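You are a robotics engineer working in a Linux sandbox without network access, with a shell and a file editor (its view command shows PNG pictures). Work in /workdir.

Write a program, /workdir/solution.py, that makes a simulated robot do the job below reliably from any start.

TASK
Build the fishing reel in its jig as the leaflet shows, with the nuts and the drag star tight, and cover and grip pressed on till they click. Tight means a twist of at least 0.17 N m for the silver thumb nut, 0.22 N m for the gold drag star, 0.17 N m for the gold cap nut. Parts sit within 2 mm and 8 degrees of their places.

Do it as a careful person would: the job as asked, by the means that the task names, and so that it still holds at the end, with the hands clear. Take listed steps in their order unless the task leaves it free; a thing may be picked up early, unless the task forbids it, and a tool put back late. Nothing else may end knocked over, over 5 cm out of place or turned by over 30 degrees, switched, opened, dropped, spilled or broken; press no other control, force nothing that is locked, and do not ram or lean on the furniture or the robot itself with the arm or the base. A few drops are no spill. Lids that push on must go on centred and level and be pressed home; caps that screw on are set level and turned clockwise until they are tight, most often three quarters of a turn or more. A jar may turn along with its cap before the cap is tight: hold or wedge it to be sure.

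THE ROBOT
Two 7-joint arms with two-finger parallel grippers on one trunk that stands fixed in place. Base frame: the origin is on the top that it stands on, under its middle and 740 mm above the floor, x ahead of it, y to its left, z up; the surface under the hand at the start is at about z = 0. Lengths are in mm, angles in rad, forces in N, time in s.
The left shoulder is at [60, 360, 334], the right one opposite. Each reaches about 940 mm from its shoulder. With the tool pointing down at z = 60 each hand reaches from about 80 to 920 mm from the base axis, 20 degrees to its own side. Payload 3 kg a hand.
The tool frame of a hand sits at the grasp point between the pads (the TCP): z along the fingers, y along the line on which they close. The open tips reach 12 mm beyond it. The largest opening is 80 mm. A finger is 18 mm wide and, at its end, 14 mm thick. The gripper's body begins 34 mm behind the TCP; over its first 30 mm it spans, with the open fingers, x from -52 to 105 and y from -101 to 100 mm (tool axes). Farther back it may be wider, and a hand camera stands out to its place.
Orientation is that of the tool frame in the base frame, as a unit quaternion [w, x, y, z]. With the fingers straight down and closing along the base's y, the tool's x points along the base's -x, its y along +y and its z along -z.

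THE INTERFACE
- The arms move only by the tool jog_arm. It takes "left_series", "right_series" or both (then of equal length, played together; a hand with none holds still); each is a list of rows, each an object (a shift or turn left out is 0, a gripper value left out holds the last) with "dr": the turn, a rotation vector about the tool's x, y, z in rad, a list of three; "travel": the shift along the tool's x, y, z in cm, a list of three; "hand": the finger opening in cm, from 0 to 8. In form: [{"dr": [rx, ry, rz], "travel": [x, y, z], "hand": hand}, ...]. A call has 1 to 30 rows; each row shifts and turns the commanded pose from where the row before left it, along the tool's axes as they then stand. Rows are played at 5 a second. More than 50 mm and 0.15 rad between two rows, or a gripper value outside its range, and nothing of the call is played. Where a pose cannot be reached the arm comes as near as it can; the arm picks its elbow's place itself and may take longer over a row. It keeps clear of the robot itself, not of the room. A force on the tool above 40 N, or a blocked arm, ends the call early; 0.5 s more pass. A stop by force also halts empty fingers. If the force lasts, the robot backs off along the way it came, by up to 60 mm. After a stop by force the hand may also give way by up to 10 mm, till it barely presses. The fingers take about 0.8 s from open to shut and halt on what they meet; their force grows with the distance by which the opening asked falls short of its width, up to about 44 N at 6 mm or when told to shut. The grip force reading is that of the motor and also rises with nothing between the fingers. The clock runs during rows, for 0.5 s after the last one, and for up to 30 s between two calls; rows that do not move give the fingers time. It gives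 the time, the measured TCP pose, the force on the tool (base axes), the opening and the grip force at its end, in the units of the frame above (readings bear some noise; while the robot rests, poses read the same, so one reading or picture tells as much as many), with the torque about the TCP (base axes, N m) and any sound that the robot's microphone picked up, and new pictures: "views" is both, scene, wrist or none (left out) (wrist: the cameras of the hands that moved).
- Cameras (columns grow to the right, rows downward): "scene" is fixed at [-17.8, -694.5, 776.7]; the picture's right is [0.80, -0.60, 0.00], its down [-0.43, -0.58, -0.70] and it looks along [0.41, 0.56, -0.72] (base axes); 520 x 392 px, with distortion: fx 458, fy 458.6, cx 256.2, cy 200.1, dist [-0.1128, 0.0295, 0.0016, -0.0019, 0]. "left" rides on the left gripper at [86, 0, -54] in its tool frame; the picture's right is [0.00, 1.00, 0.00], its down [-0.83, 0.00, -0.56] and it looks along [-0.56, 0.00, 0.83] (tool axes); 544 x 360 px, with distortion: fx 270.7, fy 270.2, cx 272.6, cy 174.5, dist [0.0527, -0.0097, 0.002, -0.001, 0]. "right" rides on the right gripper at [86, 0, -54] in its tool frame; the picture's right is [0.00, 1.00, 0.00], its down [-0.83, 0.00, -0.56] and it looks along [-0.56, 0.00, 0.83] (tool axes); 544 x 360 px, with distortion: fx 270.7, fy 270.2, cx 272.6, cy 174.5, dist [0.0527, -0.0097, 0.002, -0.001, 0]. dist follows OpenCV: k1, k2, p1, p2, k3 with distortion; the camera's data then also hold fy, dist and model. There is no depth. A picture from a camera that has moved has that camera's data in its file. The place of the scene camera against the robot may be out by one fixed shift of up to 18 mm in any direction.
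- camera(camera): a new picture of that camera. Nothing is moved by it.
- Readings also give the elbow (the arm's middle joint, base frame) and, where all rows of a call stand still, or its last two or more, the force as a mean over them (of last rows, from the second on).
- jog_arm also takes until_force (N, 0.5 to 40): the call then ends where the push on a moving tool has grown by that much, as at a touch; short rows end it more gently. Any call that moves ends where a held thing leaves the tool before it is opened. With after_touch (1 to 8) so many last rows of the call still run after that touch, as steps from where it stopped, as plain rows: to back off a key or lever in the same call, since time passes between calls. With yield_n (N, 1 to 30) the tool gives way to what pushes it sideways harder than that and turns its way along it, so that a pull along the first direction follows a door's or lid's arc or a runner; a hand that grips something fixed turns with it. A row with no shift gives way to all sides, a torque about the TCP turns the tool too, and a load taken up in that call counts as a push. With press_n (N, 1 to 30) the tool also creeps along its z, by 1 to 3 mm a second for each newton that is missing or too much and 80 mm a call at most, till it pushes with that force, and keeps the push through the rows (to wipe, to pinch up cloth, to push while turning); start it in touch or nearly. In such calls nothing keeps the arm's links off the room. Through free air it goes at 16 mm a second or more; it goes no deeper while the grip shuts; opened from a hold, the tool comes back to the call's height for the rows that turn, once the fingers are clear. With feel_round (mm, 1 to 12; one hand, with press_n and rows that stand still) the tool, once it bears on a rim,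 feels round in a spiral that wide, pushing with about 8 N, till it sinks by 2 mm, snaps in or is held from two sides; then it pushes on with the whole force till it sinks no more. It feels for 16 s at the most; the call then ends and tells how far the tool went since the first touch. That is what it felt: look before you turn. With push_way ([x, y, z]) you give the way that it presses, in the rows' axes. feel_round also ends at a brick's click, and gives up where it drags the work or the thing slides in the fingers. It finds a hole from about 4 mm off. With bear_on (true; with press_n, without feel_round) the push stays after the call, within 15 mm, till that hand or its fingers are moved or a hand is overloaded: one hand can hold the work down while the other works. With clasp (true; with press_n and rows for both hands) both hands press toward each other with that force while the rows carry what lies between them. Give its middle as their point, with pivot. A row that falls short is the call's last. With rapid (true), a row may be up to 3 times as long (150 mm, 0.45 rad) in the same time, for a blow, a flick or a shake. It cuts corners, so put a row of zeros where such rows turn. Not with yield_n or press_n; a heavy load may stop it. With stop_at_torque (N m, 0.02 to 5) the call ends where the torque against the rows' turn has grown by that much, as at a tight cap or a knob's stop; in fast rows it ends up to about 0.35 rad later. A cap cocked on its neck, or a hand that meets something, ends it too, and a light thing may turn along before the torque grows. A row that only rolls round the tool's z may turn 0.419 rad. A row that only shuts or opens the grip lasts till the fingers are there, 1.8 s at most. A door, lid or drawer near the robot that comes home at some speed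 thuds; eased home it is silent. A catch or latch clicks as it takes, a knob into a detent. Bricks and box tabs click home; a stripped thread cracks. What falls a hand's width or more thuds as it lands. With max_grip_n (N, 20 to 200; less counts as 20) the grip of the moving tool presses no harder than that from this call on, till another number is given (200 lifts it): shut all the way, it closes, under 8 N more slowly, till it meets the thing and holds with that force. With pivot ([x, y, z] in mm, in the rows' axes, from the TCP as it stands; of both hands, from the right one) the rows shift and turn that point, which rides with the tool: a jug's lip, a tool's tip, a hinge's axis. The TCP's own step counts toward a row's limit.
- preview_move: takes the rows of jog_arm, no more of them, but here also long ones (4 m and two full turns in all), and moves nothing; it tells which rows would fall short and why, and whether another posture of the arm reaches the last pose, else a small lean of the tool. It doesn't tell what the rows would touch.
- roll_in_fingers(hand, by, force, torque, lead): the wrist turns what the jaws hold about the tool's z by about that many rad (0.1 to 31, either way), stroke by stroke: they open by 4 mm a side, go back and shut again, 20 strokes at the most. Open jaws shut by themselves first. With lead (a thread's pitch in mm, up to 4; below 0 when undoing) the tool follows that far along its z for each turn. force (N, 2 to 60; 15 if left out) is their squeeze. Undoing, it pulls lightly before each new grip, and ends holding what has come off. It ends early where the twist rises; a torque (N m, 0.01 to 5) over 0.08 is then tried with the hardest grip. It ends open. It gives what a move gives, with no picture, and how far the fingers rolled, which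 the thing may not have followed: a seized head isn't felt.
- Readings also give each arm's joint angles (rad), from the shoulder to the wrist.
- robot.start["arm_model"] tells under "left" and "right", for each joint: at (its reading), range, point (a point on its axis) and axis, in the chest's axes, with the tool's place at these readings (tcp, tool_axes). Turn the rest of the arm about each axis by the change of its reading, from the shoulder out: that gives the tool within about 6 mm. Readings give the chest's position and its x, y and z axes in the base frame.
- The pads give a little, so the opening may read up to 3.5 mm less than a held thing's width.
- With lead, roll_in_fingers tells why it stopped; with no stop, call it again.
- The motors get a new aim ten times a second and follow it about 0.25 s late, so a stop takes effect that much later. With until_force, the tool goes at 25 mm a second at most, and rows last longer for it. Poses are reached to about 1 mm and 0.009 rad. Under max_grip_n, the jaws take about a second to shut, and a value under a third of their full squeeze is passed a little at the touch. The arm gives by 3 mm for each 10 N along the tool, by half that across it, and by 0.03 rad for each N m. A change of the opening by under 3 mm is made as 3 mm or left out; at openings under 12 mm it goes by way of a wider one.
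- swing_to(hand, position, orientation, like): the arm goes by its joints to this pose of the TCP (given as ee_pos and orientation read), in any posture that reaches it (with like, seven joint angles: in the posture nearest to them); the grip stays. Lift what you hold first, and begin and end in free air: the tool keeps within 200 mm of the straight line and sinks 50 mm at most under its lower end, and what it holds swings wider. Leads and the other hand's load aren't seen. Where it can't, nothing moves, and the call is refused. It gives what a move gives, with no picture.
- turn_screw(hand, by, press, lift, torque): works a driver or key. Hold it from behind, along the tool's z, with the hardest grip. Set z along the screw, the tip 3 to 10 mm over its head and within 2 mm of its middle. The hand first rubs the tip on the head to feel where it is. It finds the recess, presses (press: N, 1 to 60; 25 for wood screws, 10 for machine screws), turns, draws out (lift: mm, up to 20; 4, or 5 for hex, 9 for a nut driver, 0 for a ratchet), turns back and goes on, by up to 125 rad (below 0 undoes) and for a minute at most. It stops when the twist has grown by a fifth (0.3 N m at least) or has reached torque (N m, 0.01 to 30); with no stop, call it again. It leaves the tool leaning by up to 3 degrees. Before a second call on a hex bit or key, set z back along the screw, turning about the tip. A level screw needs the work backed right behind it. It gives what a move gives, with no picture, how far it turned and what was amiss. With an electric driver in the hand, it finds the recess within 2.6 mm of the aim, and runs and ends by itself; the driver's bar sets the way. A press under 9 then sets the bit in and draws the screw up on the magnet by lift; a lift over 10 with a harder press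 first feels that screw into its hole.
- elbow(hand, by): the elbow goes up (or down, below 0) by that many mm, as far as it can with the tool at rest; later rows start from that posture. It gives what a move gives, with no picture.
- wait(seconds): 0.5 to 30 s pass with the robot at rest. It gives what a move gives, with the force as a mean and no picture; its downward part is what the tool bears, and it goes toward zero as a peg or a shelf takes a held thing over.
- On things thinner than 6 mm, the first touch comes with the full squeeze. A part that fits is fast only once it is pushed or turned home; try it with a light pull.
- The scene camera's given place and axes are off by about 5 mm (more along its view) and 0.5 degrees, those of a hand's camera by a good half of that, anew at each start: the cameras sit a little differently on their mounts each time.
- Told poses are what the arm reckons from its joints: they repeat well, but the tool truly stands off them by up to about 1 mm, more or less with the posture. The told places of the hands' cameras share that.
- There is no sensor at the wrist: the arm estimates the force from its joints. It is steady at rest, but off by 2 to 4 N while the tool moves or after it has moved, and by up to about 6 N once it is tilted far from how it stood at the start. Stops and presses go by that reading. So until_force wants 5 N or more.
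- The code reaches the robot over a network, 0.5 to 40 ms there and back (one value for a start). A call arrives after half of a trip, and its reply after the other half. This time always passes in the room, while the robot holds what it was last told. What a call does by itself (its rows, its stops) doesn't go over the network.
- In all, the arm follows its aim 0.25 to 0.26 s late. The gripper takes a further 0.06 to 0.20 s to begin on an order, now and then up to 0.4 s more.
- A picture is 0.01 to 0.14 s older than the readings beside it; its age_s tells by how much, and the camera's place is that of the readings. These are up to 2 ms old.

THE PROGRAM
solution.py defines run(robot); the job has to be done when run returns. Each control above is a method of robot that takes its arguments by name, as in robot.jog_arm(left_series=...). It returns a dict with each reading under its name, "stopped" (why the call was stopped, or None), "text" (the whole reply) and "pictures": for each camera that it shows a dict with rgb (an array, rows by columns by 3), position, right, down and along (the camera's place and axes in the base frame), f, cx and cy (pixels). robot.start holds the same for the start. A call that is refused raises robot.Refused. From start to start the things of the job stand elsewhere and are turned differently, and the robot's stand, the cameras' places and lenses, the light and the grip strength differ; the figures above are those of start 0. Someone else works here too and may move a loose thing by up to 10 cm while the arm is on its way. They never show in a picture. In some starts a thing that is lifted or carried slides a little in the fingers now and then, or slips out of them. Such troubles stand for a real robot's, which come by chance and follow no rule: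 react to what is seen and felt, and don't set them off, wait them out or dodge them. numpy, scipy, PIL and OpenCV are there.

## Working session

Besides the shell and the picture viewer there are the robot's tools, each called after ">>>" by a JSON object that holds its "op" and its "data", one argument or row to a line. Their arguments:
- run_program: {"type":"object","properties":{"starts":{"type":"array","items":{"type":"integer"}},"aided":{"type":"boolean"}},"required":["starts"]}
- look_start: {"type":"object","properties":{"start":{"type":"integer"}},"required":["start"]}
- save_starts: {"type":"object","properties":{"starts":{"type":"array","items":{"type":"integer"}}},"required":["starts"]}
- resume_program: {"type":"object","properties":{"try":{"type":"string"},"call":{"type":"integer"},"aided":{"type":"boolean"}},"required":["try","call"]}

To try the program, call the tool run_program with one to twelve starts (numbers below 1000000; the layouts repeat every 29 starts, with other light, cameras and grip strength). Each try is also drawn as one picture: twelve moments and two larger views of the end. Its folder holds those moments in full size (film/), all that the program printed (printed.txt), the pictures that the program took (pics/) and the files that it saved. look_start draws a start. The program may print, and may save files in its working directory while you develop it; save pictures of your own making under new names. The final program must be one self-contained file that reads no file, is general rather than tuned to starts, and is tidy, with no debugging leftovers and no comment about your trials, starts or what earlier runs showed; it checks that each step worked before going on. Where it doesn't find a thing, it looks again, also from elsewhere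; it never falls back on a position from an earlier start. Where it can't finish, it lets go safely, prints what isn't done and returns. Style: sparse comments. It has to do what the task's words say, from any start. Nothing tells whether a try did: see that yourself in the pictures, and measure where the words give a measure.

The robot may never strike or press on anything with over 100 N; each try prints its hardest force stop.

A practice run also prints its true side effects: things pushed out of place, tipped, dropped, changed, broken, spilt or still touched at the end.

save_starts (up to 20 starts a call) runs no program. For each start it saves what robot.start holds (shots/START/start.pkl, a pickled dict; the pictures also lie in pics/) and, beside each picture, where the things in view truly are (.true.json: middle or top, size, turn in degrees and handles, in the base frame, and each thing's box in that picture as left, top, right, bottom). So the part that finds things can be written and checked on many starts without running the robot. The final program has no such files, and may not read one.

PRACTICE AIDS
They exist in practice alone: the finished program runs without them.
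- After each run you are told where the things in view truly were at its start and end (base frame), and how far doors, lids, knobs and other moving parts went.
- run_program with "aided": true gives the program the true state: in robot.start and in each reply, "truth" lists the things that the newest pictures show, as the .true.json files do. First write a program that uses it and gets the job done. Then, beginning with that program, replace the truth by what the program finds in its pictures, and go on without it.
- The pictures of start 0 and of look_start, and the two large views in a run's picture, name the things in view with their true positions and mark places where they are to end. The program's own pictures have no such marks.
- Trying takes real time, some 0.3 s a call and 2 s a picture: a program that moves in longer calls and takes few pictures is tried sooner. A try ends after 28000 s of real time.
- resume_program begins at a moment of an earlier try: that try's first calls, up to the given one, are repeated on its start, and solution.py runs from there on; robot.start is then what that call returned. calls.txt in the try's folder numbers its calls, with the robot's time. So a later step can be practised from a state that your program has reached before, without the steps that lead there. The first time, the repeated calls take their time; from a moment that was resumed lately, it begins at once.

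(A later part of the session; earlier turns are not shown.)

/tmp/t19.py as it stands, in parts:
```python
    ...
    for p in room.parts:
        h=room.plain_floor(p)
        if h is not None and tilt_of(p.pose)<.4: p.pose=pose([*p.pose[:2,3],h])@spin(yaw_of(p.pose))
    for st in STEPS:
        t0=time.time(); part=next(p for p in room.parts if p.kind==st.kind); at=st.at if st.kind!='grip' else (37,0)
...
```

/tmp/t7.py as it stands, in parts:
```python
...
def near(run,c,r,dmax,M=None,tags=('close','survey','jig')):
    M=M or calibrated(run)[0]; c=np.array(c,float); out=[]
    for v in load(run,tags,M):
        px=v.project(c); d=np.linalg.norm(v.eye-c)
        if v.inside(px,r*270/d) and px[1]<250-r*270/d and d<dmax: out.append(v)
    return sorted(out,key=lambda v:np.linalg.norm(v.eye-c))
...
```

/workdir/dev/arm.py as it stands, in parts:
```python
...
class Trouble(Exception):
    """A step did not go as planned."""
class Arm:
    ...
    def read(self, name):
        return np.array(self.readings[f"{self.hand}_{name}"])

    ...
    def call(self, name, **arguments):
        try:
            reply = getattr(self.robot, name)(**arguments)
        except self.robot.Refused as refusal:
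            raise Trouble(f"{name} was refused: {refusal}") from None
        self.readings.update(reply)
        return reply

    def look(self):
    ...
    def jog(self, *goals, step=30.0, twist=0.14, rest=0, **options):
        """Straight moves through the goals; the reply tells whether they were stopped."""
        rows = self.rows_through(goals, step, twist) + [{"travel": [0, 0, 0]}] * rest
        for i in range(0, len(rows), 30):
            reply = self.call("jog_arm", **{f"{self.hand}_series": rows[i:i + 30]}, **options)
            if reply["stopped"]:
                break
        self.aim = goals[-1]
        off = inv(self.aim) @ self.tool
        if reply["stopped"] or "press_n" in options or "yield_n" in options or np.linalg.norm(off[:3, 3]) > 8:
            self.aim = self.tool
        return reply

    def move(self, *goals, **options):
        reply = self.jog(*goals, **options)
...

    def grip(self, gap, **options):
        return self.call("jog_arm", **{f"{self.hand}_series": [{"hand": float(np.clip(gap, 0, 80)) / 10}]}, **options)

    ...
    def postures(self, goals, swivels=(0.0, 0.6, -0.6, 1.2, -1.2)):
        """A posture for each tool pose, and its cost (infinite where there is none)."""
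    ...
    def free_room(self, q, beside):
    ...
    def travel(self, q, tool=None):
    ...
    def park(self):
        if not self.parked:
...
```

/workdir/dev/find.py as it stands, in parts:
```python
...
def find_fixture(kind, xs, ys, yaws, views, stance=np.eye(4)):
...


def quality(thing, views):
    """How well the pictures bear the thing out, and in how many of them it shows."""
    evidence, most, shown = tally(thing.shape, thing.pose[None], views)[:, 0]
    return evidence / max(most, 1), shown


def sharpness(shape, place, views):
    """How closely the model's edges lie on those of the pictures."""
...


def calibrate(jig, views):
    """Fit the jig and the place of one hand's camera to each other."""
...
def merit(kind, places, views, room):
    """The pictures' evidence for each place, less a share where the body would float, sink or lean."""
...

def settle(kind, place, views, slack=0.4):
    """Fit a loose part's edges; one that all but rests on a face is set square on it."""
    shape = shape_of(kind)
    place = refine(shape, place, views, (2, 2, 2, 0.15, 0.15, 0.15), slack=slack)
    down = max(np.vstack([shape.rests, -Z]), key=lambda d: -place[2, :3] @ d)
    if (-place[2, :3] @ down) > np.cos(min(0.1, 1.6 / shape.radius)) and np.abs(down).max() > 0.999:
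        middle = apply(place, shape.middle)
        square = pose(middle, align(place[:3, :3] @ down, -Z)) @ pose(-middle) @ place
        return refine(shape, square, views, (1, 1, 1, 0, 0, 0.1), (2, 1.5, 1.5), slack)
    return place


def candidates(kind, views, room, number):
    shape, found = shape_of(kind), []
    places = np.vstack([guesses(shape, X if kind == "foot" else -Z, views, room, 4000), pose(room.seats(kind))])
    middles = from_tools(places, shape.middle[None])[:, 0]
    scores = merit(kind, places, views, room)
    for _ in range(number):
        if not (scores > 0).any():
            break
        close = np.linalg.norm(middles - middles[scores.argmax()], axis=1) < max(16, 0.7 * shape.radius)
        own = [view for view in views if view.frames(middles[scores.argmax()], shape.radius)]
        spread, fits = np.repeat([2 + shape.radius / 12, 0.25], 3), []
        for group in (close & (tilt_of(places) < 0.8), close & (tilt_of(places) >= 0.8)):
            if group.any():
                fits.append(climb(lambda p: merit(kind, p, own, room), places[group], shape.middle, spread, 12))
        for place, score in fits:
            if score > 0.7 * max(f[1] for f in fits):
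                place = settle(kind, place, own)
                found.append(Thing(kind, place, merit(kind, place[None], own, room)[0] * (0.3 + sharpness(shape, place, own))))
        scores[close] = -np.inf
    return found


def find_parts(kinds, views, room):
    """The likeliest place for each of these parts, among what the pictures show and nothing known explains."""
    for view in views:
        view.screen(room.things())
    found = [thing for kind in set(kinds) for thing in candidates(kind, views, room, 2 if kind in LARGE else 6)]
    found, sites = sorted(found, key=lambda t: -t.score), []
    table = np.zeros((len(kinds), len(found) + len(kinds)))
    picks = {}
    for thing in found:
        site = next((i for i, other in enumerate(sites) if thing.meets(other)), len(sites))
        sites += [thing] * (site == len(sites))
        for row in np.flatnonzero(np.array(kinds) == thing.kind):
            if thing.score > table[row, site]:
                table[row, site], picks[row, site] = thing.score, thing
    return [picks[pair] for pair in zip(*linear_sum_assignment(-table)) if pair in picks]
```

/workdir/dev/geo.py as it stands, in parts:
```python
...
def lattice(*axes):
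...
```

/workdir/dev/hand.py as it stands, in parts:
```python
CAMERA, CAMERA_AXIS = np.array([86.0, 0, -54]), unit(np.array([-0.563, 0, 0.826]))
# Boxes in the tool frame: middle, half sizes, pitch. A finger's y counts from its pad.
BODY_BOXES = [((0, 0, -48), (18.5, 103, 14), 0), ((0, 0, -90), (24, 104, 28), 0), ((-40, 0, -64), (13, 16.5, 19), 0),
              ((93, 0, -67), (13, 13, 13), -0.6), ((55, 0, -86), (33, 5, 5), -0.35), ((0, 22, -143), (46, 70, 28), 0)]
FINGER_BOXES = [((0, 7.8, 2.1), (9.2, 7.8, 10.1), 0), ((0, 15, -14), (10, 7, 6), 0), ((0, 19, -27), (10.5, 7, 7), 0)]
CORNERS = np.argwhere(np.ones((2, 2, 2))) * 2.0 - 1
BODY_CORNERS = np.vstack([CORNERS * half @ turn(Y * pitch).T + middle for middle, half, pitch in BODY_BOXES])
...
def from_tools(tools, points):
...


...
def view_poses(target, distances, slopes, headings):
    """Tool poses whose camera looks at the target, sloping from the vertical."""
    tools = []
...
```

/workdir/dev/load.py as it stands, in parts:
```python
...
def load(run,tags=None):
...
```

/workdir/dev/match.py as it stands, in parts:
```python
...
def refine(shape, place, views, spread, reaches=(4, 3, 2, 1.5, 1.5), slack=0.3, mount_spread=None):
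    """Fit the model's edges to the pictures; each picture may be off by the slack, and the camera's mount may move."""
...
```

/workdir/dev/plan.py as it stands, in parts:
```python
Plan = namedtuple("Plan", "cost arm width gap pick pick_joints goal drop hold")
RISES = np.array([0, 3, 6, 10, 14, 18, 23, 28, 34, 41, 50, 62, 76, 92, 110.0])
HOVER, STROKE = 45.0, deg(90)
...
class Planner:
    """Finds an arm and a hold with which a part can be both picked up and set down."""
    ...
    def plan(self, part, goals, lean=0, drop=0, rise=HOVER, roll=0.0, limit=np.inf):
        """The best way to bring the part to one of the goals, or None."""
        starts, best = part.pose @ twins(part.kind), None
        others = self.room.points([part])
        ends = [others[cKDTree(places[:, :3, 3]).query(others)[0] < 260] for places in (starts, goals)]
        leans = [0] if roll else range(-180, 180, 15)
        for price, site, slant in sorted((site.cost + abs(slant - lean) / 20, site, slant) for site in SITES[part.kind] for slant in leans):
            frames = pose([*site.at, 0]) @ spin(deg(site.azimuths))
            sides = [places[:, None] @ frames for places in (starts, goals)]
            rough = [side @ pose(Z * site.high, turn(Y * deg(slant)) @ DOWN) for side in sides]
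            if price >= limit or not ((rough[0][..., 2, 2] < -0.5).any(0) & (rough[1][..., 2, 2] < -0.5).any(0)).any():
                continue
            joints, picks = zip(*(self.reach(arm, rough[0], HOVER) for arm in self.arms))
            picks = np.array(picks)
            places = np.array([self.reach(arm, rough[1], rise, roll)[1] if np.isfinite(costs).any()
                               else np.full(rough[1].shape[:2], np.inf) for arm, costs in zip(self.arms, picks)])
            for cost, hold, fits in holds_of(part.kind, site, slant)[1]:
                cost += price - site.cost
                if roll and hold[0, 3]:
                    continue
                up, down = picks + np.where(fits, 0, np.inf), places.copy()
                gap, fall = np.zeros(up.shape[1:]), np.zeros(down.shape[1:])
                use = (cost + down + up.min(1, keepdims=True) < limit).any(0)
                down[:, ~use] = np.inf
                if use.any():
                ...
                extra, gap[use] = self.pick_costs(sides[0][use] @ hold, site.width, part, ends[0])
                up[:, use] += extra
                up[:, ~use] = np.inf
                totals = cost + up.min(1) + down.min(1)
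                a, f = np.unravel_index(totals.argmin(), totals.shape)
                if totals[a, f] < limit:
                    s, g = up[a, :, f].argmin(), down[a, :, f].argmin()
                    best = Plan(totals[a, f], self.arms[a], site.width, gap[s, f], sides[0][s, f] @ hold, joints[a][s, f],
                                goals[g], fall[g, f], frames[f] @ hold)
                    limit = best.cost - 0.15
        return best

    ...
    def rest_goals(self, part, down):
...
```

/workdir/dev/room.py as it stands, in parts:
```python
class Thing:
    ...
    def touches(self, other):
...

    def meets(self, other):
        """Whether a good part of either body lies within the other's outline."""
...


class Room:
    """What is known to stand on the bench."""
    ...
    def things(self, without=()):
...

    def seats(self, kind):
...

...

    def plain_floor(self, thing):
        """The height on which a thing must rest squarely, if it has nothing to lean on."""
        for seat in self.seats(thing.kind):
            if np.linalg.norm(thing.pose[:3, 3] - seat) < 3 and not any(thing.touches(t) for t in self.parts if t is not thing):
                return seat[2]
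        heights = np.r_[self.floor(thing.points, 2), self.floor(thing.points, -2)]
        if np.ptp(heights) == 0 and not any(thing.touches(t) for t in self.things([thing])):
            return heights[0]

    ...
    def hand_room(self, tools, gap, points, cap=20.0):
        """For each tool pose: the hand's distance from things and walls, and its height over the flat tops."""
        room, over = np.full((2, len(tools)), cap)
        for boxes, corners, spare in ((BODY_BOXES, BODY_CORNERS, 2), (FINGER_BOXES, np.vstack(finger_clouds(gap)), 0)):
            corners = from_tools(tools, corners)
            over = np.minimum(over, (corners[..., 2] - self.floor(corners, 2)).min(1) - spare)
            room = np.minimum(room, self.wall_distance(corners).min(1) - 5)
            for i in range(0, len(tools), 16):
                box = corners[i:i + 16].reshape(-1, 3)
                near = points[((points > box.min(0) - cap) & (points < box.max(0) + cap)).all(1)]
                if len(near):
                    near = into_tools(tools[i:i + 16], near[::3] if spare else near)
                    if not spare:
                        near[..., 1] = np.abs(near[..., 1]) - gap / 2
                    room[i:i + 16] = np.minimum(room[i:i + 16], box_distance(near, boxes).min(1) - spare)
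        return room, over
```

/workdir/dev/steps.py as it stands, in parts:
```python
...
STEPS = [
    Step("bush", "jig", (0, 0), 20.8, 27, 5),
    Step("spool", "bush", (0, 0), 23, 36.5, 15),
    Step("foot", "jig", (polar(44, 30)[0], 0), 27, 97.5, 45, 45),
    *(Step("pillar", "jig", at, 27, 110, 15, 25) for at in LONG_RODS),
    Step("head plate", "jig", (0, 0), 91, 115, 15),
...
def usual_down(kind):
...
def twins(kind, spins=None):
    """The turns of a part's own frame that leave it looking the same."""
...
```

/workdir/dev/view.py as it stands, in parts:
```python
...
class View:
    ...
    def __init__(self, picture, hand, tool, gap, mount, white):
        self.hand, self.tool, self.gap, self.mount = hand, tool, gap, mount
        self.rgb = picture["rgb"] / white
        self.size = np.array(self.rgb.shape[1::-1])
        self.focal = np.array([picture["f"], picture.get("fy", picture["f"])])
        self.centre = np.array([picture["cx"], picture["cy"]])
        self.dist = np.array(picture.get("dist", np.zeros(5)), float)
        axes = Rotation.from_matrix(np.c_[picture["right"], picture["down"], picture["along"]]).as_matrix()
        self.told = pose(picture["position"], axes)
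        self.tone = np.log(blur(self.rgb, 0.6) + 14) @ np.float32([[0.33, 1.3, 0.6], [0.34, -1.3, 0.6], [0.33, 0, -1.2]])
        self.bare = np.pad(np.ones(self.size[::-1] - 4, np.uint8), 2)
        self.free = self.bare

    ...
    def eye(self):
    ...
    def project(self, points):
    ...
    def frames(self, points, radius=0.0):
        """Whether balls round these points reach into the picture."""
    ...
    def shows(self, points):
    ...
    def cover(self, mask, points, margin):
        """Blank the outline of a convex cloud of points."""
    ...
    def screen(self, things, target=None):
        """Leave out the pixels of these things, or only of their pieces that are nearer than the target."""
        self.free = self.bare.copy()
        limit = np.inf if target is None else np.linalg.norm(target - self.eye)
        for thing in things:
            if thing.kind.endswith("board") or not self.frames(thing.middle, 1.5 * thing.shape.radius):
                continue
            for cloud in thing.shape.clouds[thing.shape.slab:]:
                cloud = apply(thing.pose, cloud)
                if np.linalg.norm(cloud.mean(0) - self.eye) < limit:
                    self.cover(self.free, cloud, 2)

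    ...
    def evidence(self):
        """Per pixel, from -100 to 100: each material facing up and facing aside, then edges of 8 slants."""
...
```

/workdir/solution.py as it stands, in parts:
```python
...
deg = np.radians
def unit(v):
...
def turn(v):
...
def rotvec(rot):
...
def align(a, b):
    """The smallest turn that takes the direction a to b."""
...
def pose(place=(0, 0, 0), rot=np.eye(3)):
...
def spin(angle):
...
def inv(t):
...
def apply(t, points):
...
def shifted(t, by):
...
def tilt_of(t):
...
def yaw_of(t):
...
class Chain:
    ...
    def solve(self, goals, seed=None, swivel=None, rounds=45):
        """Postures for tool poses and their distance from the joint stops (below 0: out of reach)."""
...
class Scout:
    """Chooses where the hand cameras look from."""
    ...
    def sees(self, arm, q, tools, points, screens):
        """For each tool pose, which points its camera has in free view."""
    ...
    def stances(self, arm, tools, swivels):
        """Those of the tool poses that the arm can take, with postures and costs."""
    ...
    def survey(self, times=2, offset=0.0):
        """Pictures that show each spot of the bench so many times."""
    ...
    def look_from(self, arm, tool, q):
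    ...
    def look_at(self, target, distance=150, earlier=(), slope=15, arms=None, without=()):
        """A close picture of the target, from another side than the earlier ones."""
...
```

```bash
cd /workdir/dev; python3 - <<'E'
s=open('hand.py').read()
s=s.replace("""BODY_BOXES = [((0, 0, -48), (18.5, 103, 14), 0), ((0, 0, -90), (24, 104, 28), 0), ((-40, 0, -64), (13, 16.5, 19), 0),
              ((93, 0, -67)""","""BODY_BOXES = [((0, 0, -44), (18.5, 103, 10), 0), ((0, 0, -65), (21, 104, 11), 0), ((0, 0, -97), (25, 104, 21), 0),
              ((-40, 0, -64), (13, 16.5, 19), 0), ((93, 0, -67)""")
s=s.replace("-0.6), ((55, 0, -86), (33, 5, 5), -0.35), ((0, 22","-0.6), ((55, 0, -86), (33, 5, 5), -0.35),\n              ((0, 22")
open('hand.py','w').write(s)
s=open('room.py').read()
s=s.replace("(BODY_BOXES, BODY_CORNERS, 2)","(BODY_BOXES, BODY_CORNERS, 1)").replace("near[::3] if spare else near","near[::2] if spare and len(near) > 600 else near")
open('room.py','w').write(s)
s=open('plan.py').read()
s=s.replace("< -0.5","< -0.4").replace("range(-180, 180, 15)","(-8, *range(-180, 180, 15))").replace("deg(90)","deg(60)")
s=s.replace('''        ok = (flat[:, 2, 2] < -0.4) & (np.linalg.norm(flat[:, :3, 3] - arm.chain.point[0], axis=1) < 900)
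        if ok.any():
            q[ok], cost[ok] = arm.postures(flat[ok])
''','''        stretch = np.linalg.norm(flat[:, :3, 3] - arm.chain.point[0], axis=1)
        ok = (flat[:, 2, 2] < -0.4) & (stretch < 900)
        if ok.any():
            q[ok], cost[ok] = arm.postures(flat[ok])
        cost += np.maximum(0, stretch - 600) / 200
''')
open('plan.py','w').write(s)
s=open('steps.py').read()
s=s.replace("20.8, 27, 5)","20.8, 27, -8)").replace("97.5, 45, 45)","97.5, 60, 45)")
open('steps.py','w').write(s)

s=open('find.py').read()
i=s.index('def settle'); j=s.index('def candidates')
s=s[:i]+'''def settle(part, views, room, slack=0.4):
    """Fit a loose part's edges; one that has nothing to lean on, or all but rests on a face, is set square."""
    shape = part.shape
    part.pose = refine(shape, part.pose, views, (2, 2, 2, 0.15, 0.15, 0.15), slack=slack)
    down = max(np.vstack([shape.rests, -Z]), key=lambda d: -part.pose[2, :3] @ d)
    square = Thing(part.kind, pose(part.middle, align(part.pose[:3, :3] @ down, -Z)) @ pose(-part.middle) @ part.pose)
    floor = room.plain_floor(square, part)
    lean = np.arccos(np.clip(-part.pose[2, :3] @ down, -1, 1))
    if np.abs(down).max() > 0.999 and lean < (0.05 if floor is None else 0.3):
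        if floor is not None:
            square.pose[2, 3] += floor - apply(square.pose, shape.corners)[:, 2].min()
        part.pose = refine(shape, square.pose, views, (1, 1, 1 if floor is None else 0.2, 0, 0, 0.1), (3, 2, 1.5, 1.5), slack)
    part.score = merit(part.kind, part.pose[None], views, room)[0] * (0.3 + sharpness(shape, part.pose, views))
    return part


'''+s[j:]
s=s.replace('''        for place, score in fits:
            if score > 0.7 * max(f[1] for f in fits):
                place = settle(kind, place, own)
                found.append(Thing(kind, place, merit(kind, place[None], own, room)[0] * (0.3 + sharpness(shape, place, own))))
        scores[close] = -np.inf
    return found
''','''        found += [settle(Thing(kind, place), own, room) for place, score in fits if score > 0.7 * max(f[1] for f in fits)]
        scores[close] = -np.inf
    return [part for part in found if not any(part.meets(t) for t in (room.leaflet, *room.trunk, *room.parts))]
''')
s=s.replace('''        view.screen(room.things())
    found''','''        view.screen(room.things())
        outside = np.ones_like(view.free)
        view.cover(outside, lattice(*room.mat.T, [0, 25]).reshape(-1, 3), 0)
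        view.free[outside > 0] = 0
    found''')
s=s.replace('''def quality(''','''def find_mat(views, centre):
    """The corners of the mat: walls stand at its far and left sides."""
    reach, corners = np.arange(0, 900, 3), np.zeros((2, 2))
    for corner, axis, sign, across in ((1, 0, 1, 450), (1, 1, 1, 150), (0, 1, -1, 150)):
        cells = lattice(sign * reach, np.arange(-across, across, 10), [0])[:, :, 0][..., [axis, 1 - axis, 2]] + centre
        other = sum(view.evidence[view.cells(view.project(cells))][..., 2 * OTHER + 1] * 1.0 * view.shows(cells) for view in views)
        corners[corner, axis] = centre[axis] + sign * reach[np.cumsum(other.sum(1)).argmin()]
    return corners


def quality(''')
open('find.py','w').write(s)
s=open('room.py').read()
s=s.replace('''    def plain_floor(self, thing):
        """The height on which a thing must rest squarely, if it has nothing to lean on."""
        for seat in self.seats(thing.kind):
            if np.linalg.norm(thing.pose[:3, 3] - seat) < 3 and not any(thing.touches(t) for t in self.parts if t is not thing):
                return seat[2]
        heights = np.r_[self.floor(thing.points, 2), self.floor(thing.points, -2)]
        if np.ptp(heights) == 0 and not any(thing.touches(t) for t in self.things([thing])):
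''','''    def plain_floor(self, thing, same):
        """The height on which a thing must rest squarely, if it has nothing to lean on."""
        for seat in self.seats(thing.kind):
            if np.linalg.norm(thing.middle - thing.shape.middle - seat) < 3.5:
                return None if any(thing.touches(t) for t in self.parts if t is not same) else seat[2]
        heights = np.r_[self.floor(thing.points, 2), self.floor(thing.points, -2)]
        if np.ptp(heights) == 0 and not any(thing.touches(t) for t in self.things([same])):
''')
open('room.py','w').write(s)
s=open('view.py').read()
s=s.replace("self.cover(self.free, cloud, 2)","self.cover(self.free, cloud, round(1.5 + thing.shape.cell))")
s=s.replace('self.rgb = picture["rgb"] / white','self.rgb = picture["rgb"] / white')
open('view.py','w').write(s)
E
cat > bench.py <<'E'
class Bench:
    """Keeps track of where things are."""

    def __init__(self, arms, room):
        self.arms, self.room, self.scout = arms, room, Scout(arms, room)
        self.missing = LARGE + SMALL

    def overview(self, shift):
        views = []
        for arm in self.arms:
            for x, y, headings in ((310, 230, [0, 20, -20]), (430, 300, [90, -90, 180])):
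                tools = view_poses(np.array([x + shift, arm.side * (y + shift), 0.0]), [480, 430], [10, 0], headings)
                for tool, q in list(zip(*self.scout.stances(arm, tools, (0.0,))[:2]))[:1]:
                    views += self.scout.look_from(arm, tool, q)
        return views

    def find_fixtures(self, views):
        room, (x, y) = self.room, self.room.jig.pose[:2, 3]
        for view in views:
            view.screen([room.jig, *room.trunk])
        room.boards = [find_fixture(kind, x + np.arange(-90, 220, 15), y + side * np.arange(180, 400, 15), (-10, 0, 10), views)
                       for kind, side in (("left board", 1), ("right board", -1))]
        room.leaflet = find_fixture("leaflet", x + np.arange(100, 330, 15), y + np.arange(-200, 200, 15), (-8, 0, 8), views,
                                    pose(rot=turn(X * np.pi / 2)))
        for view in views:
            view.screen([room.jig, room.leaflet, *room.trunk])
        room.mat = find_mat(views, room.jig.pose[:3, 3])

    def learn(self):
        room, views = self.room, []
        for arm in self.arms:
            arm.jog(shifted(arm.tool, Z * max(0, 400 - arm.tool[2, 3])))
        for arm in sorted(self.arms, key=lambda a: a.side * a.tool[1, 3]):
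            arm.park()
        for shift in (0, -50, 50):
            views += self.overview(shift)
            room.jig = find_fixture("jig", range(150, 480, 12), range(-250, 350, 12), (0, 30, 60), views)
            if quality(room.jig, views)[0] > 0.45:
                break
        else:
            raise Trouble("the jig is not to be seen")
        self.find_fixtures(views)
        for arm in self.arms:
            close = []
            for distance, slope in [(190, 35), (190, 35), (180, 10), (260, 45), (190, 35), (230, 25), (200, 45), (200, 20)]:
                close += self.scout.look_at(room.jig.pose[:3, 3] + 60 * Z, distance, close, slope, [arm], [room.jig])
                if len(close) >= 5 and calibrate(room.jig, close) > 0.3:
                    break
            else:
                raise Trouble("the jig does not look as it should")
        self.find_fixtures(views)
        self.search()

    def claim(self, views):
        """Look for the missing parts in these pictures."""
        for kinds in [[kind] for kind in LARGE if kind in self.missing] + [[kind for kind in self.missing if kind in SMALL]]:
            for part in find_parts(kinds, views, self.room) if kinds and views else ():
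                if quality(part, views)[0] > 0.2:
                    self.room.parts.append(part)
                    self.missing.remove(part.kind)

    def search(self, near=None):
        if near is not None:
            views = []
            for _ in range(3):
                views += self.scout.look_at([*near[:2], 10], 300, views, 20)
            self.claim(views)
        for offset in (0, 40, 20):
            if self.missing:
                self.claim(self.scout.survey(offset=offset))

    def lose(self, part):
        self.room.parts.remove(part)
        self.missing.append(part.kind)

    def shown(self, thing, views):
        for view in views:
            view.screen(self.room.things([thing]), thing.middle)
        return quality(thing, views)

    def review(self, views, target=None):
        """Search anew for any part that these pictures show to be gone."""
        for part in list(self.room.parts):
            fit, shown = self.shown(part, views)
            if part is not target and shown > 0.7 and fit < 0.05:
                self.lose(part)
                self.search(part.middle)
                raise Trouble(f"the {part.kind} was moved")

    def inspect(self, part):
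        """Find the part afresh in close pictures."""
        views, distance = [], 120 + part.shape.radius
        for slope in (40, 15, 40)[:2 + (self.room.plain_floor(part, part) is None or tilt_of(part.pose) > 0.1)]:
            views += self.scout.look_at(part.middle, distance, views, slope, without=[part])
        self.lose(part)
        for found in find_parts([part.kind], views, self.room, part.middle) if views else ():
            fit, shown = self.shown(found, views)
            if fit > 0.3 and shown > 0.5:
                part.pose, part.views = settle(found, views, self.room).pose, views
                self.missing.remove(part.kind)
                self.room.parts.append(part)
                return self.review(views, part)
        self.search(part.middle)
        raise Trouble(f"the {part.kind} was not where it had been seen")

    def stereo(self, arm, tool, q, target, without=()):
        """Two pictures of the target with the hand turned alike: one from aside, then one from the tool pose."""
        shifts = lattice(range(-75, 76, 25), range(-75, 76, 25), [10, 40, 80]).reshape(-1, 3)
        tools = shifted(tool, np.vstack([np.zeros(3), shifts]))
        joints, slack = arm.chain.solve(tools, q, rounds=20)
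        ways = unit(from_tools(tools, CAMERA[None])[:, 0] - target)
        rim = target + np.vstack([14 * np.eye(3), -14 * np.eye(3)[:2]])
        screens = [t for t in self.room.things(without) if np.linalg.norm(t.middle - target) < 120 + t.shape.radius]
        worth = np.minimum(np.arccos(np.clip(ways @ ways[0], -1, 1)), 0.55) + 0.3 * ways[:, 2]
        worth += self.scout.sees(arm, joints, tools, rim, screens).mean(1) - np.linalg.norm(tools[:, :3, 3] - target, axis=1) / 600
        worth[(slack < 0.05) | (arm.free_room(joints, arm.other.home) < 8)] = -np.inf
        views = self.scout.look_from(arm, tools[worth.argmax()], joints[worth.argmax()]) if worth.max() > -np.inf else []
        arm.other.park()
        arm.travel(joints[0], tool)
        return views + [arm.look()]
E
python3 - <<'E'
s=open('/workdir/dev/find.py').read()
s=s.replace("def candidates(kind, views, room, number):","def candidates(kind, views, room, number, near):")
s=s.replace("    scores = merit(kind, places, views, room)\n","    scores = merit(kind, places, views, room)\n    if near is not None:\n        scores[np.linalg.norm(middles - near, axis=1) > 15 + shape.radius / 2] = -np.inf\n")
s=s.replace("def find_parts(kinds, views, room):","def find_parts(kinds, views, room, near=None):").replace("2 if kind in LARGE else 6)","2 if kind in LARGE else 6, near)")
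open('/workdir/dev/find.py','w').write(s)
E
cat > work.py <<'E'
class Job:
    def __init__(self, robot):
        self.room, readings = Room(), dict(robot.start)
        self.arms = [Arm(robot, readings, hand, self.room) for hand in ("left", "right")]
        self.arms[0].other, self.arms[1].other = self.arms[::-1]
        self.bench, self.planner = Bench(self.arms, self.room), Planner(self.arms, self.room)

    def host(self, step):
        return next(t for t in (self.room.jig, *self.room.built) if t.kind == step.host)

    def seat(self, step):
        host = self.host(step).pose
        at = apply(host, np.array([*step.at, (step.entry - host[2, 3])]))
        return pose([*at[:2], step.seat]) @ spin(yaw_of(host))

    def choose(self, part, step):
        """A plan that puts the part in its place, or else one that sets it down more handily."""
        screw = step.finish == "screw"
        goals = self.seat(step) @ twins(part.kind, 36 if screw else None)
        direct = self.planner.plan(part, goals, step.lean, step.drop, step.entry - step.seat + 20, STROKE * screw, 9 + 3 * part.moves)
        if direct:
            return direct, True
        for down in (usual_down(part.kind), *[d for d in part.shape.rests if abs(d @ usual_down(part.kind)) < 0.5][:1]):
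            aside = self.planner.plan(part, self.planner.rest_goals(part, down), drop=3)
            if aside:
                return aside, False
        raise Trouble(f"the {part.kind} cannot be taken hold of")

    def pick(self, part, plan):
        arm, planned = plan.arm, part.pose
        arm.grip(plan.gap)
        views = self.bench.stereo(arm, shifted(plan.pick, Z * HOVER), plan.pick_joints, part.middle, [part])
        if self.bench.shown(part, views[-1:])[0] < 0.15:
            raise Trouble(f"the {part.kind} was moved")
        self.bench.review(views, part)
        self.bench.shown(part, part.views + views)
        settle(part, part.views + views, self.room, [0.8] * len(part.views) + [0.08] * len(views))
        tool = part.pose @ inv(planned) @ plan.pick
        log("pick", part.kind, "shift", part.middle - apply(planned, part.shape.middle), "tilt", np.degrees(tilt_of(part.pose)), "q", quality(part, views), [sharpness(part.shape, part.pose, [v]) for v in part.views + views])
        arm.move(shifted(tool, Z * 14), until_force=12)
        arm.settle(shifted(tool, Z * 14))
        reply = arm.jog(shifted(arm.aim, -Z * 14), step=5, until_force=6)
        log("  down", reply["stopped"], (inv(tool) @ arm.tool)[:3, 3], arm.read("contact_force"))
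        if arm.tool[2, 3] - tool[2, 3] > 2.5:
            raise Trouble(f"something is in the way at the {part.kind}")
        arm.grip(0)
        log("  gap", arm.gap, plan.width, arm.read("finger_force"), (inv(tool) @ arm.tool)[:3, 3], arm.read("contact_force"))
        if not -3.5 < arm.gap - plan.width < 2:
            raise Trouble(f"the {part.kind} is not held as it should be")
        self.room.parts.remove(part)
        held = inv(arm.tool) @ part.pose
        planned = inv(plan.pick) @ planned
        arm.load, arm.load_pose = part, shifted(held, Y * (planned[1, 3] - held[1, 3]))
        self.in_hand(arm, arm.look(), "grasped")
        arm.move(shifted(arm.aim, Z * HOVER), step=12)
        return planned @ inv(plan.hold)

    def in_hand(self, arm, view, tag):
        part = arm.load
        part.pose = view.tool @ arm.load_pose
        view.screen([])
        fit = inv(view.tool) @ refine(part.shape, part.pose, [view], (1, 1, 1, 0.02, 0.02, 0.02), slack=0.01)
        log("  in hand", tag, apply(fit, part.shape.middle) - apply(arm.load_pose, part.shape.middle), np.degrees(rotvec(fit[:3, :3] @ arm.load_pose[:3, :3].T)), quality(part, [view]), sharpness(part.shape, view.tool @ fit, [view]), "gap", arm.gap)
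        note(view, tag, [Thing(part.kind, view.tool @ fit)])

    def lowest_hover(self, arm, tool, q, rise):
        tools = shifted(tool, (rise + np.arange(0, 130, 8.0))[:, None] * Z)
        joints, slack = arm.chain.solve(tools, q, rounds=20)
        ok = (arm.free_room(joints, arm.other.home) > 9) & (slack > 0.03)
        best = ok.argmax() if ok.any() else (slack > 0.03).sum() - 1
        return tools[best], joints[best]

    def set_down(self, arm, plan, goal):
        tool = shifted(goal @ inv(arm.load_pose), Z * plan.drop)
        hover, q = self.lowest_hover(arm, tool, plan.place_joints, 20)
        arm.other.park()
        arm.travel(q, hover)
        arm.jog(shifted(tool, -Z * 1.5 * (plan.drop == 0)), step=5, until_force=6)
        part = self.let_go(arm, plan, hover)
        part.pose, part.moves = goal, part.moves + 1
        self.room.parts.append(part)

    def let_go(self, arm, plan, hover):
        part, arm.load = arm.load, None
        arm.grip(max(plan.width + 6, 13))
        arm.jog(shifted(arm.aim, Z * max(10, hover[2, 3] - arm.aim[2, 3])), step=12, until_force=15)
        return part

    def mount(self, arm, plan, step, twin):
        part, host = arm.load, self.host(step)
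        hover, q = self.lowest_hover(arm, self.seat(step) @ twin @ inv(arm.load_pose), plan.place_joints, step.entry - step.seat + 22)
        views = self.bench.stereo(arm, hover, q, shifted(self.seat(step), Z * (step.entry - step.seat))[:3, 3], [host])
        self.in_hand(arm, views[-1], "hover")
        for view in views:
            view.screen([*self.room.things([host]), Thing(part.kind, view.tool @ arm.load_pose)], host.middle + 30 * Z)
        before = host.pose
        host.pose = refine(host.shape, host.pose, views, (1, 1, 0.5, 0.002, 0.002, 0.01), (3, 2, 1.5, 1.5), 0.08)
        log("  host", host.kind, host.pose[:3, 3] - before[:3, 3], np.degrees(rotvec(host.pose[:3, :3] @ before[:3, :3].T)), [sharpness(host.shape, host.pose, [v]) for v in views])
        for view in views:
            note(view, "host", [host])
        tool = self.seat(step) @ twin @ inv(arm.load_pose)
        above = shifted(tool, Z * (step.entry - step.seat + 4))
        arm.move(above, step=5, until_force=10)
        arm.settle(above)
        view = arm.look()
        self.in_hand(arm, view, "entry")
        checkpoint(self, "entry", plan=plan, twin=twin, tool=tool, hover=hover)
        self.insert(arm, plan, step, tool, hover, twin)

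    def insert(self, arm, plan, step, tool, hover, twin):
        def tell(tag, reply):
            log("  ", tag, reply["stopped"], "off", arm.tool[:3, 3] - tool[:3, 3], "F", arm.read("contact_force"), "T", arm.read("torque"), "gap", arm.gap, heard(reply))

        end = plan.drop if plan.drop else -4
        tell("down", arm.jog(shifted(arm.aim, Z * (tool[2, 3] + end - arm.aim[2, 3])), step=4, until_force=7))
        left = arm.tool[2, 3] - tool[2, 3]
        if left > max(plan.drop + 2, step.entry - step.seat - 3) and step.finish != "screw":
            reply = arm.jog(rest=2, press_n=8, feel_round=3, push_way=(-Z @ arm.aim[:3, :3]).tolist())
            tell("feel", reply)
            log(reply["text"][:300])
            tell("down", arm.jog(shifted(arm.aim, Z * (tool[2, 3] + end - arm.aim[2, 3])), step=4, until_force=7))
        note(arm.look(), "inserted", [])
        if step.finish == "screw":
            checkpoint(self, "screw", plan=plan, twin=twin, tool=tool, hover=hover)
            self.screw(arm, plan, step, tool, tell)
        if step.finish == "click":
            tell("press", arm.jog(rest=12, press_n=28, push_way=(-Z @ arm.aim[:3, :3]).tolist()))
        place = arm.tool @ arm.load_pose
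        part = self.let_go(arm, plan, hover)
        part.pose = pose(self.seat(step)[:3, 3]) @ spin(yaw_of(place) if place[2, 2] > 0 else yaw_of(self.seat(step)))
        self.room.built.append(part)
        views = [arm.look()]
        for slope in (50, 30):
            views += self.bench.scout.look_at(part.middle, 140, views, slope, [arm], [part])
        self.bench.shown(part, views)
        fit = refine(part.shape, part.pose, views, (1, 1, 3, 0.02, 0.02, 0.05), (6, 4, 3, 2, 1.5, 1.5))
        log("  check", fit[:3, 3] - part.pose[:3, 3], np.degrees(rotvec(fit[:3, :3] @ part.pose[:3, :3].T)), quality(part, views), sharpness(part.shape, fit, views))
        part.pose = fit
        for view in views:
            note(view, "check", [part])

    def screw(self, arm, plan, step, tool, tell):
        axis = pose(self.seat(step)[:3, 3])
        for _ in range(8):
            start = arm.aim
            tell("stroke", arm.jog(axis @ spin(-deg(72)) @ inv(axis) @ start, twist=0.1, rest=3, press_n=5))
            arm.grip(plan.width + 8)
            arm.jog(pose([*start[:2, 3], arm.tool[2, 3]], start[:3, :3]))
            arm.grip(0)

    def install(self, step):
        for attempt in range(6):
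            try:
                part = next((p for p in self.room.parts if p.kind == step.kind), None)
                if not part:
                    break
                self.bench.inspect(part)
                for view in part.views:
                    note(view, "inspect", [part])
                plan, direct = self.choose(part, step)
                log("plan", part.kind, part.middle, np.degrees(tilt_of(part.pose)), direct, plan.cost, plan.arm.hand, "drop", plan.drop, "hold", plan.hold[:3, 3], "lean", np.degrees(np.arcsin(plan.hold[2, 0])))
                twin = inv(self.seat(step)) @ plan.goal
                part.pose = plan.pick @ inv(plan.hold)
                self.pick(part, plan)
                if direct:
                    return self.mount(plan.arm, plan, step, twin)
                self.set_down(plan.arm, plan, plan.goal)
            except Trouble as trouble:
                log("TROUBLE", trouble)
                if any(arm.load for arm in self.arms):
                    raise
        raise Trouble(f"the {step.kind} is not in place")
E
python3 - <<'E'
s=open('/workdir/dev/work.py').read()
s=s.replace("        return planned @ inv(plan.hold)\n","")
open('/workdir/dev/work.py','w').write(s)
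s=open('/workdir/dev/plan.py').read()
s=s.replace('pick pick_joints goal drop hold")','pick pick_joints goal place_joints drop hold")')
s=s.replace('''            joints, picks = zip(*(self.reach(arm, rough[0], HOVER) for arm in self.arms))
            picks = np.array(picks)
            places = np.array([self.reach(arm, rough[1], rise, roll)[1] if np.isfinite(costs).any()
                               else np.full(rough[1].shape[:2], np.inf) for arm, costs in zip(self.arms, picks)])
''','''            joints, picks = map(np.array, zip(*(self.reach(arm, rough[0], HOVER) for arm in self.arms)))
            if np.isinf(picks).all():
                continue
            later, places = map(np.array, zip(*(self.reach(arm, rough[1], rise, roll) for arm in self.arms)))
''')
s=s.replace("goals[g], fall[g, f], frames[f] @ hold)","goals[g], later[a][g, f], fall[g, f], frames[f] @ hold)")
open('/workdir/dev/plan.py','w').write(s)
s=open('/workdir/dev/arm.py').read()
s=s.replace("        self.aim = goals[-1]\n","        self.aim = goals[-1] if goals else self.aim\n")
s=s.replace('''    def grip(self''','''    def settle(self, goal):
        """Take out what the joints' friction leaves of a small miss."""
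        for _ in range(3):
            miss = inv(self.tool) @ goal
            if np.linalg.norm(miss[:3, 3]) < 0.2 and np.linalg.norm(rotvec(miss[:3, :3])) < 0.004:
                break
            self.jog(self.aim @ miss)
        log("  settled", _, (inv(self.tool) @ goal)[:3, 3], rotvec((inv(self.tool) @ goal)[:3, :3]) * 100)

    def grip(self''')
open('/workdir/dev/arm.py','w').write(s)
E
cat > devlib.py <<'E'
import pickle, time, traceback, glob, os, sys
np.set_printoptions(suppress=True, precision=2, legacy='1.25', linewidth=200)
NAMES={'brass spool bush':'bush','green braid spool':'spool','reel foot':'foot','frame pillar':'pillar','reel head plate':'head plate','steel pinion':'pinion','brass main gear':'gear','black drag washer':'black washer','steel drag washer':'steel washer','flanged drag sleeve':'sleeve','crank arm':'crank','silver thumb nut':'nut','black gear cover':'cover','gold drag star':'star','gold cap nut':'cap','black crank grip':'grip'}
DEV=dict(n=0,step=0,shots=[],t0=time.time(),calls=0,time=0)
def _fmt(a):
    if isinstance(a,(float,np.floating)): return f'{a:.2f}'
    if isinstance(a,(list,tuple)): return '('+' '.join(map(_fmt,a))+')'
    if isinstance(a,np.ndarray): return _fmt(a.tolist())
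    return str(a)
def log(*a): open('log.txt','a').write(' '.join(map(_fmt,a))+'\n')
def heard(reply): return {k:v for k,v in reply.items() if 'sound' in k or 'hear' in k} or ''
_call=Arm.call
def _c(self,name,**kw):
    r=_call(self,name,**kw); DEV['calls']+=1; DEV['last']=r; return r
Arm.call=_c
_look=Arm.look
def _rec(self):
    v=_look(self); p=dict(DEV['last']['pictures'][self.hand]); v.raw=p['rgb']; v.n=DEV['n']; DEV['n']+=1
    DEV['shots'].append(dict(p,n=v.n,hand=self.hand,tool=v.tool,gap=v.gap,mount=self.mount.copy(),white=self.white,bare=np.packbits(v.bare),truth=DEV['last'].get('truth'),notes=[],load=self.load and (self.load.kind,self.load_pose))); v.rec=DEV['shots'][-1]
    return v
Arm.look=_rec
def note(view,tag,things): view.rec['notes'].append((tag,[(t.kind,t.pose.copy()) for t in things]))
def flush():
    if DEV['shots']: pickle.dump(DEV['shots'],open(f"shots_{DEV['step']:02d}_{DEV['shots'][0]['n']:03d}.pkl",'wb')); DEV['shots']=[]
def checkpoint(job,tag,**kw):
    rd=job.arms[0].readings; room=job.room; T=lambda ts:[(t.kind,t.pose,t.moves) for t in ts]
    if 'plan' in kw: kw['plan']=tuple(kw['plan']._replace(arm=kw['plan'].arm.hand))
    st=dict(tag=tag,step=DEV['step'],calls=DEV['calls'],n=DEV['n'],rd={k:v for k,v in rd.items() if k!='pictures'},jig=room.jig.pose,leaflet=room.leaflet.pose,boards=T(room.boards),parts=T(room.parts),built=T(room.built),mat=room.mat,missing=job.bench.missing,
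            arms=[(a.mount,a.white,a.aim,a.load and a.load.kind,a.load_pose) for a in job.arms],kw=kw)
    pickle.dump(st,open(f"state_{DEV['calls']:04d}.pkl",'wb')); log('== call',DEV['calls'],tag,DEV['step'],'t',rd['time_s'],'real',time.time()-DEV['t0'])
def restore(robot):
    key=lambda r:(round(r['time_s'],1),tuple(np.round(r['left_joint angles'],2)),tuple(np.round(r['right_joint angles'],2)))
    S=[pickle.load(open(f,'rb')) for f in sorted(glob.glob('/workdir/runs/*/state_*.pkl'),key=os.path.getmtime)[::-1][:1500]]
    if 'time_s' in robot.start: st=min(S,key=lambda s:abs(s['rd']['time_s']-robot.start['time_s'])/50+sum(np.abs(np.array(s['rd'][k])-robot.start[k]).sum() for k in ('left_joint angles','right_joint angles') if k in robot.start))
    else: st=min(S,key=lambda s:abs(s['calls']-RESUME_CALL))
    class R:
        Refused=robot.Refused; start=dict(st['rd'],pictures={h:dict(rgb=np.full((360,544,3),99,np.uint8)) for h in('left','right')})
        def __getattr__(s,k): return getattr(robot,k)
    job=Job(R()); room=job.room
    def U(ts):
        out=[Thing(k,p) for k,p,_ in ts]
        for t,x in zip(out,ts): t.moves=x[2]
        return out
    room.jig,room.leaflet,room.boards,room.parts,room.built,room.mat=Thing('jig',st['jig']),Thing('leaflet',st['leaflet']),U(st['boards']),U(st['parts']),U(st['built']),st['mat']; job.bench.missing=st['missing']
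    for a,(m,w,aim,k,lp) in zip(job.arms,st['arms']): a.mount,a.white,a.aim,a.load,a.load_pose=m,w,aim,k and Thing(k,a.tool@lp),lp
    if 'plan' in st['kw']: p=Plan(*st['kw']['plan']); st['kw']['plan']=p._replace(arm=job.arms[p.arm=='right'])
    DEV.update(step=st['step'],calls=st['calls'],n=st['n']); log('resumed',st['tag'],st['step'],st['calls'],st['rd']['time_s'],robot.start.get('time_s'))
    return job,st
E
cat > devrun.py <<'E'
LAST=19
def run(robot):
    try:
        if robot.start.get('time_s',1)>0:
            job,st=restore(robot)
            if st['tag']=='entry':
                k=st['kw']; job.insert(k['plan'].arm,k['plan'],STEPS[st['step']],k['tool'],k['hover'],k['twin']); flush(); DEV['step']+=1
        else:
            job=Job(robot); job.bench.learn(); flush()
            log('mat',job.room.mat,'jig',job.room.jig.pose[:2,3],'missing',job.bench.missing)
        while DEV['step']<LAST:
            job.arms[0].call('wait',seconds=0.5); checkpoint(job,'step'); job.install(STEPS[DEV['step']]); flush(); DEV['step']+=1
        for a in job.arms: a.park()
    except Exception: log(traceback.format_exc())
    flush(); print('end at step',DEV['step'])
E
cat > build.sh <<'E'
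#!/bin/bash
cd /workdir/dev; : > ../solution.py
for f in geo shape parts steps view hand kin room arm match find scout plan bench work "$@"; do cat $f.py >> ../solution.py; printf '\n\n' >> ../solution.py; done
python3 -m py_compile ../solution.py
E
sed -i 's/h=room.plain_floor(p)/h=room.plain_floor(p,p)/; s/for st in STEPS:/for st in STEPS[:8]:/' /tmp/t19.py
./build.sh devlib devrun; export OMP_NUM_THREADS=1 OPENBLAS_NUM_THREADS=1; timeout 560 python3 /tmp/t19.py 2 > /tmp/a.txt 2>&1 & timeout 560 python3 /tmp/t19.py 3 > /tmp/b.txt 2>&1; wait; cat /tmp/a.txt /tmp/b.txt; head -5 ../runs/011_start0/calls.txt
```

```text
011_start0
   bush [ 209. -129.    8.] 0 direct (3.9, 'left', 'gap', 14.0, 'drop', 0.0, 'hold', array([-3. ,  0. , 20.2]), 'lean', -8, 'head', 0) 25.0
   spool [347. 353.  56.] 0 direct (1.2, 'right', 'gap', 14.0, 'drop', 0.0, 'hold', array([ 0. ,  0. , 87.5]), 'lean', 15, 'head', 180) 1.5
   foot [231. 446.  14.] 90 REGRASP (7.3, 'left', 'gap', 14.0, 'drop', 0.0, 'hold', array([-3.,  0., 48.]), 'lean', -75, 'head', -60) 16.9
   pillar [266. 254.  42.] 0 direct (1.1, 'right', 'gap', 14.0, 'drop', 0.0, 'hold', array([ 6. ,  0. , 52.5]), 'lean', 15, 'head', -70) 2.7
   pillar [262. 200.  42.] 0 direct (1.0, 'right', 'gap', 14.0, 'drop', 6.0, 'hold', array([-3.,  0., 60.]), 'lean', 15, 'head', -110) 2.8
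   head plate [381. 200.  47.] 0 direct (0.1, 'left', 'gap', 14.0, 'drop', 0.0, 'hold', array([-25.,   0.,  45.]), 'lean', 15, 'head', -20) 0.6
   nut [457. 399.  17.] 7 direct (0.9, 'left', 'gap', 14.0, 'drop', 0.0, 'hold', array([ 0. ,  0. , 16.5]), 'lean', 0, 'head', -60) 0.8
   nut [220. 289.   9.] 16 REGRASP (2.2, 'right', 'gap', 14.0, 'drop', 0.0, 'hold', array([ 3. ,  0. , 16.5]), 'lean', -15, 'head', 60) 5.6
011_start4
   bush [274.  95.  11.] 11 REGRASP (1.3, 'left', 'gap', 14.0, 'drop', 0.0, 'hold', array([ 3. ,  0. , 20.2]), 'lean', 0, 'head', 180) 39.2
   spool [245. 456.  48.] 9 direct (2.3, 'left', 'gap', 14.0, 'drop', 0.0, 'hold', array([ 3.,  0., 89.]), 'lean', 45, 'head', -180) 2.8
   foot [386. 508.  13.] 90 REGRASP (5.5, 'left', 'gap', 14.0, 'drop', 0.0, 'hold', array([-3. ,  0. , 49.5]), 'lean', -75, 'head', 180) 7.5
   pillar [283. 205.  42.] 0 direct (0.9, 'right', 'gap', 14.0, 'drop', 0.0, 'hold', array([ 6. ,  0. , 52.5]), 'lean', 15, 'head', -70) 2.0
   pillar [283. 260.  42.] 0 direct (1.3, 'right', 'gap', 14.0, 'drop', 6.0, 'hold', array([-3.,  0., 60.]), 'lean', 15, 'head', -110) 2.9
   head plate [154. 230.  37.] 0 direct (1.6, 'right', 'gap', 14.0, 'drop', 0.0, 'hold', array([-25. ,   0. ,  43.5]), 'lean', 30, 'head', 140) 2.3
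   nut [231. 368.   8.] 5 direct (1.6, 'left', 'gap', 14.0, 'drop', 0.0, 'hold', array([ 0. ,  0. , 16.5]), 'lean', 0, 'head', -60) 1.0
   nut [323. 196.  17.] 0 direct (1.2, 'right', 'gap', 14.0, 'drop', 0.0, 'hold', array([ 0. ,  0. , 16.5]), 'lean', 0, 'head', 150) 0.9
1 1.4 s jog_arm
2 2.3 s jog_arm
3 3.3 s swing_to
4 5.4 s swing_to
5 7.2 s swing_to
```

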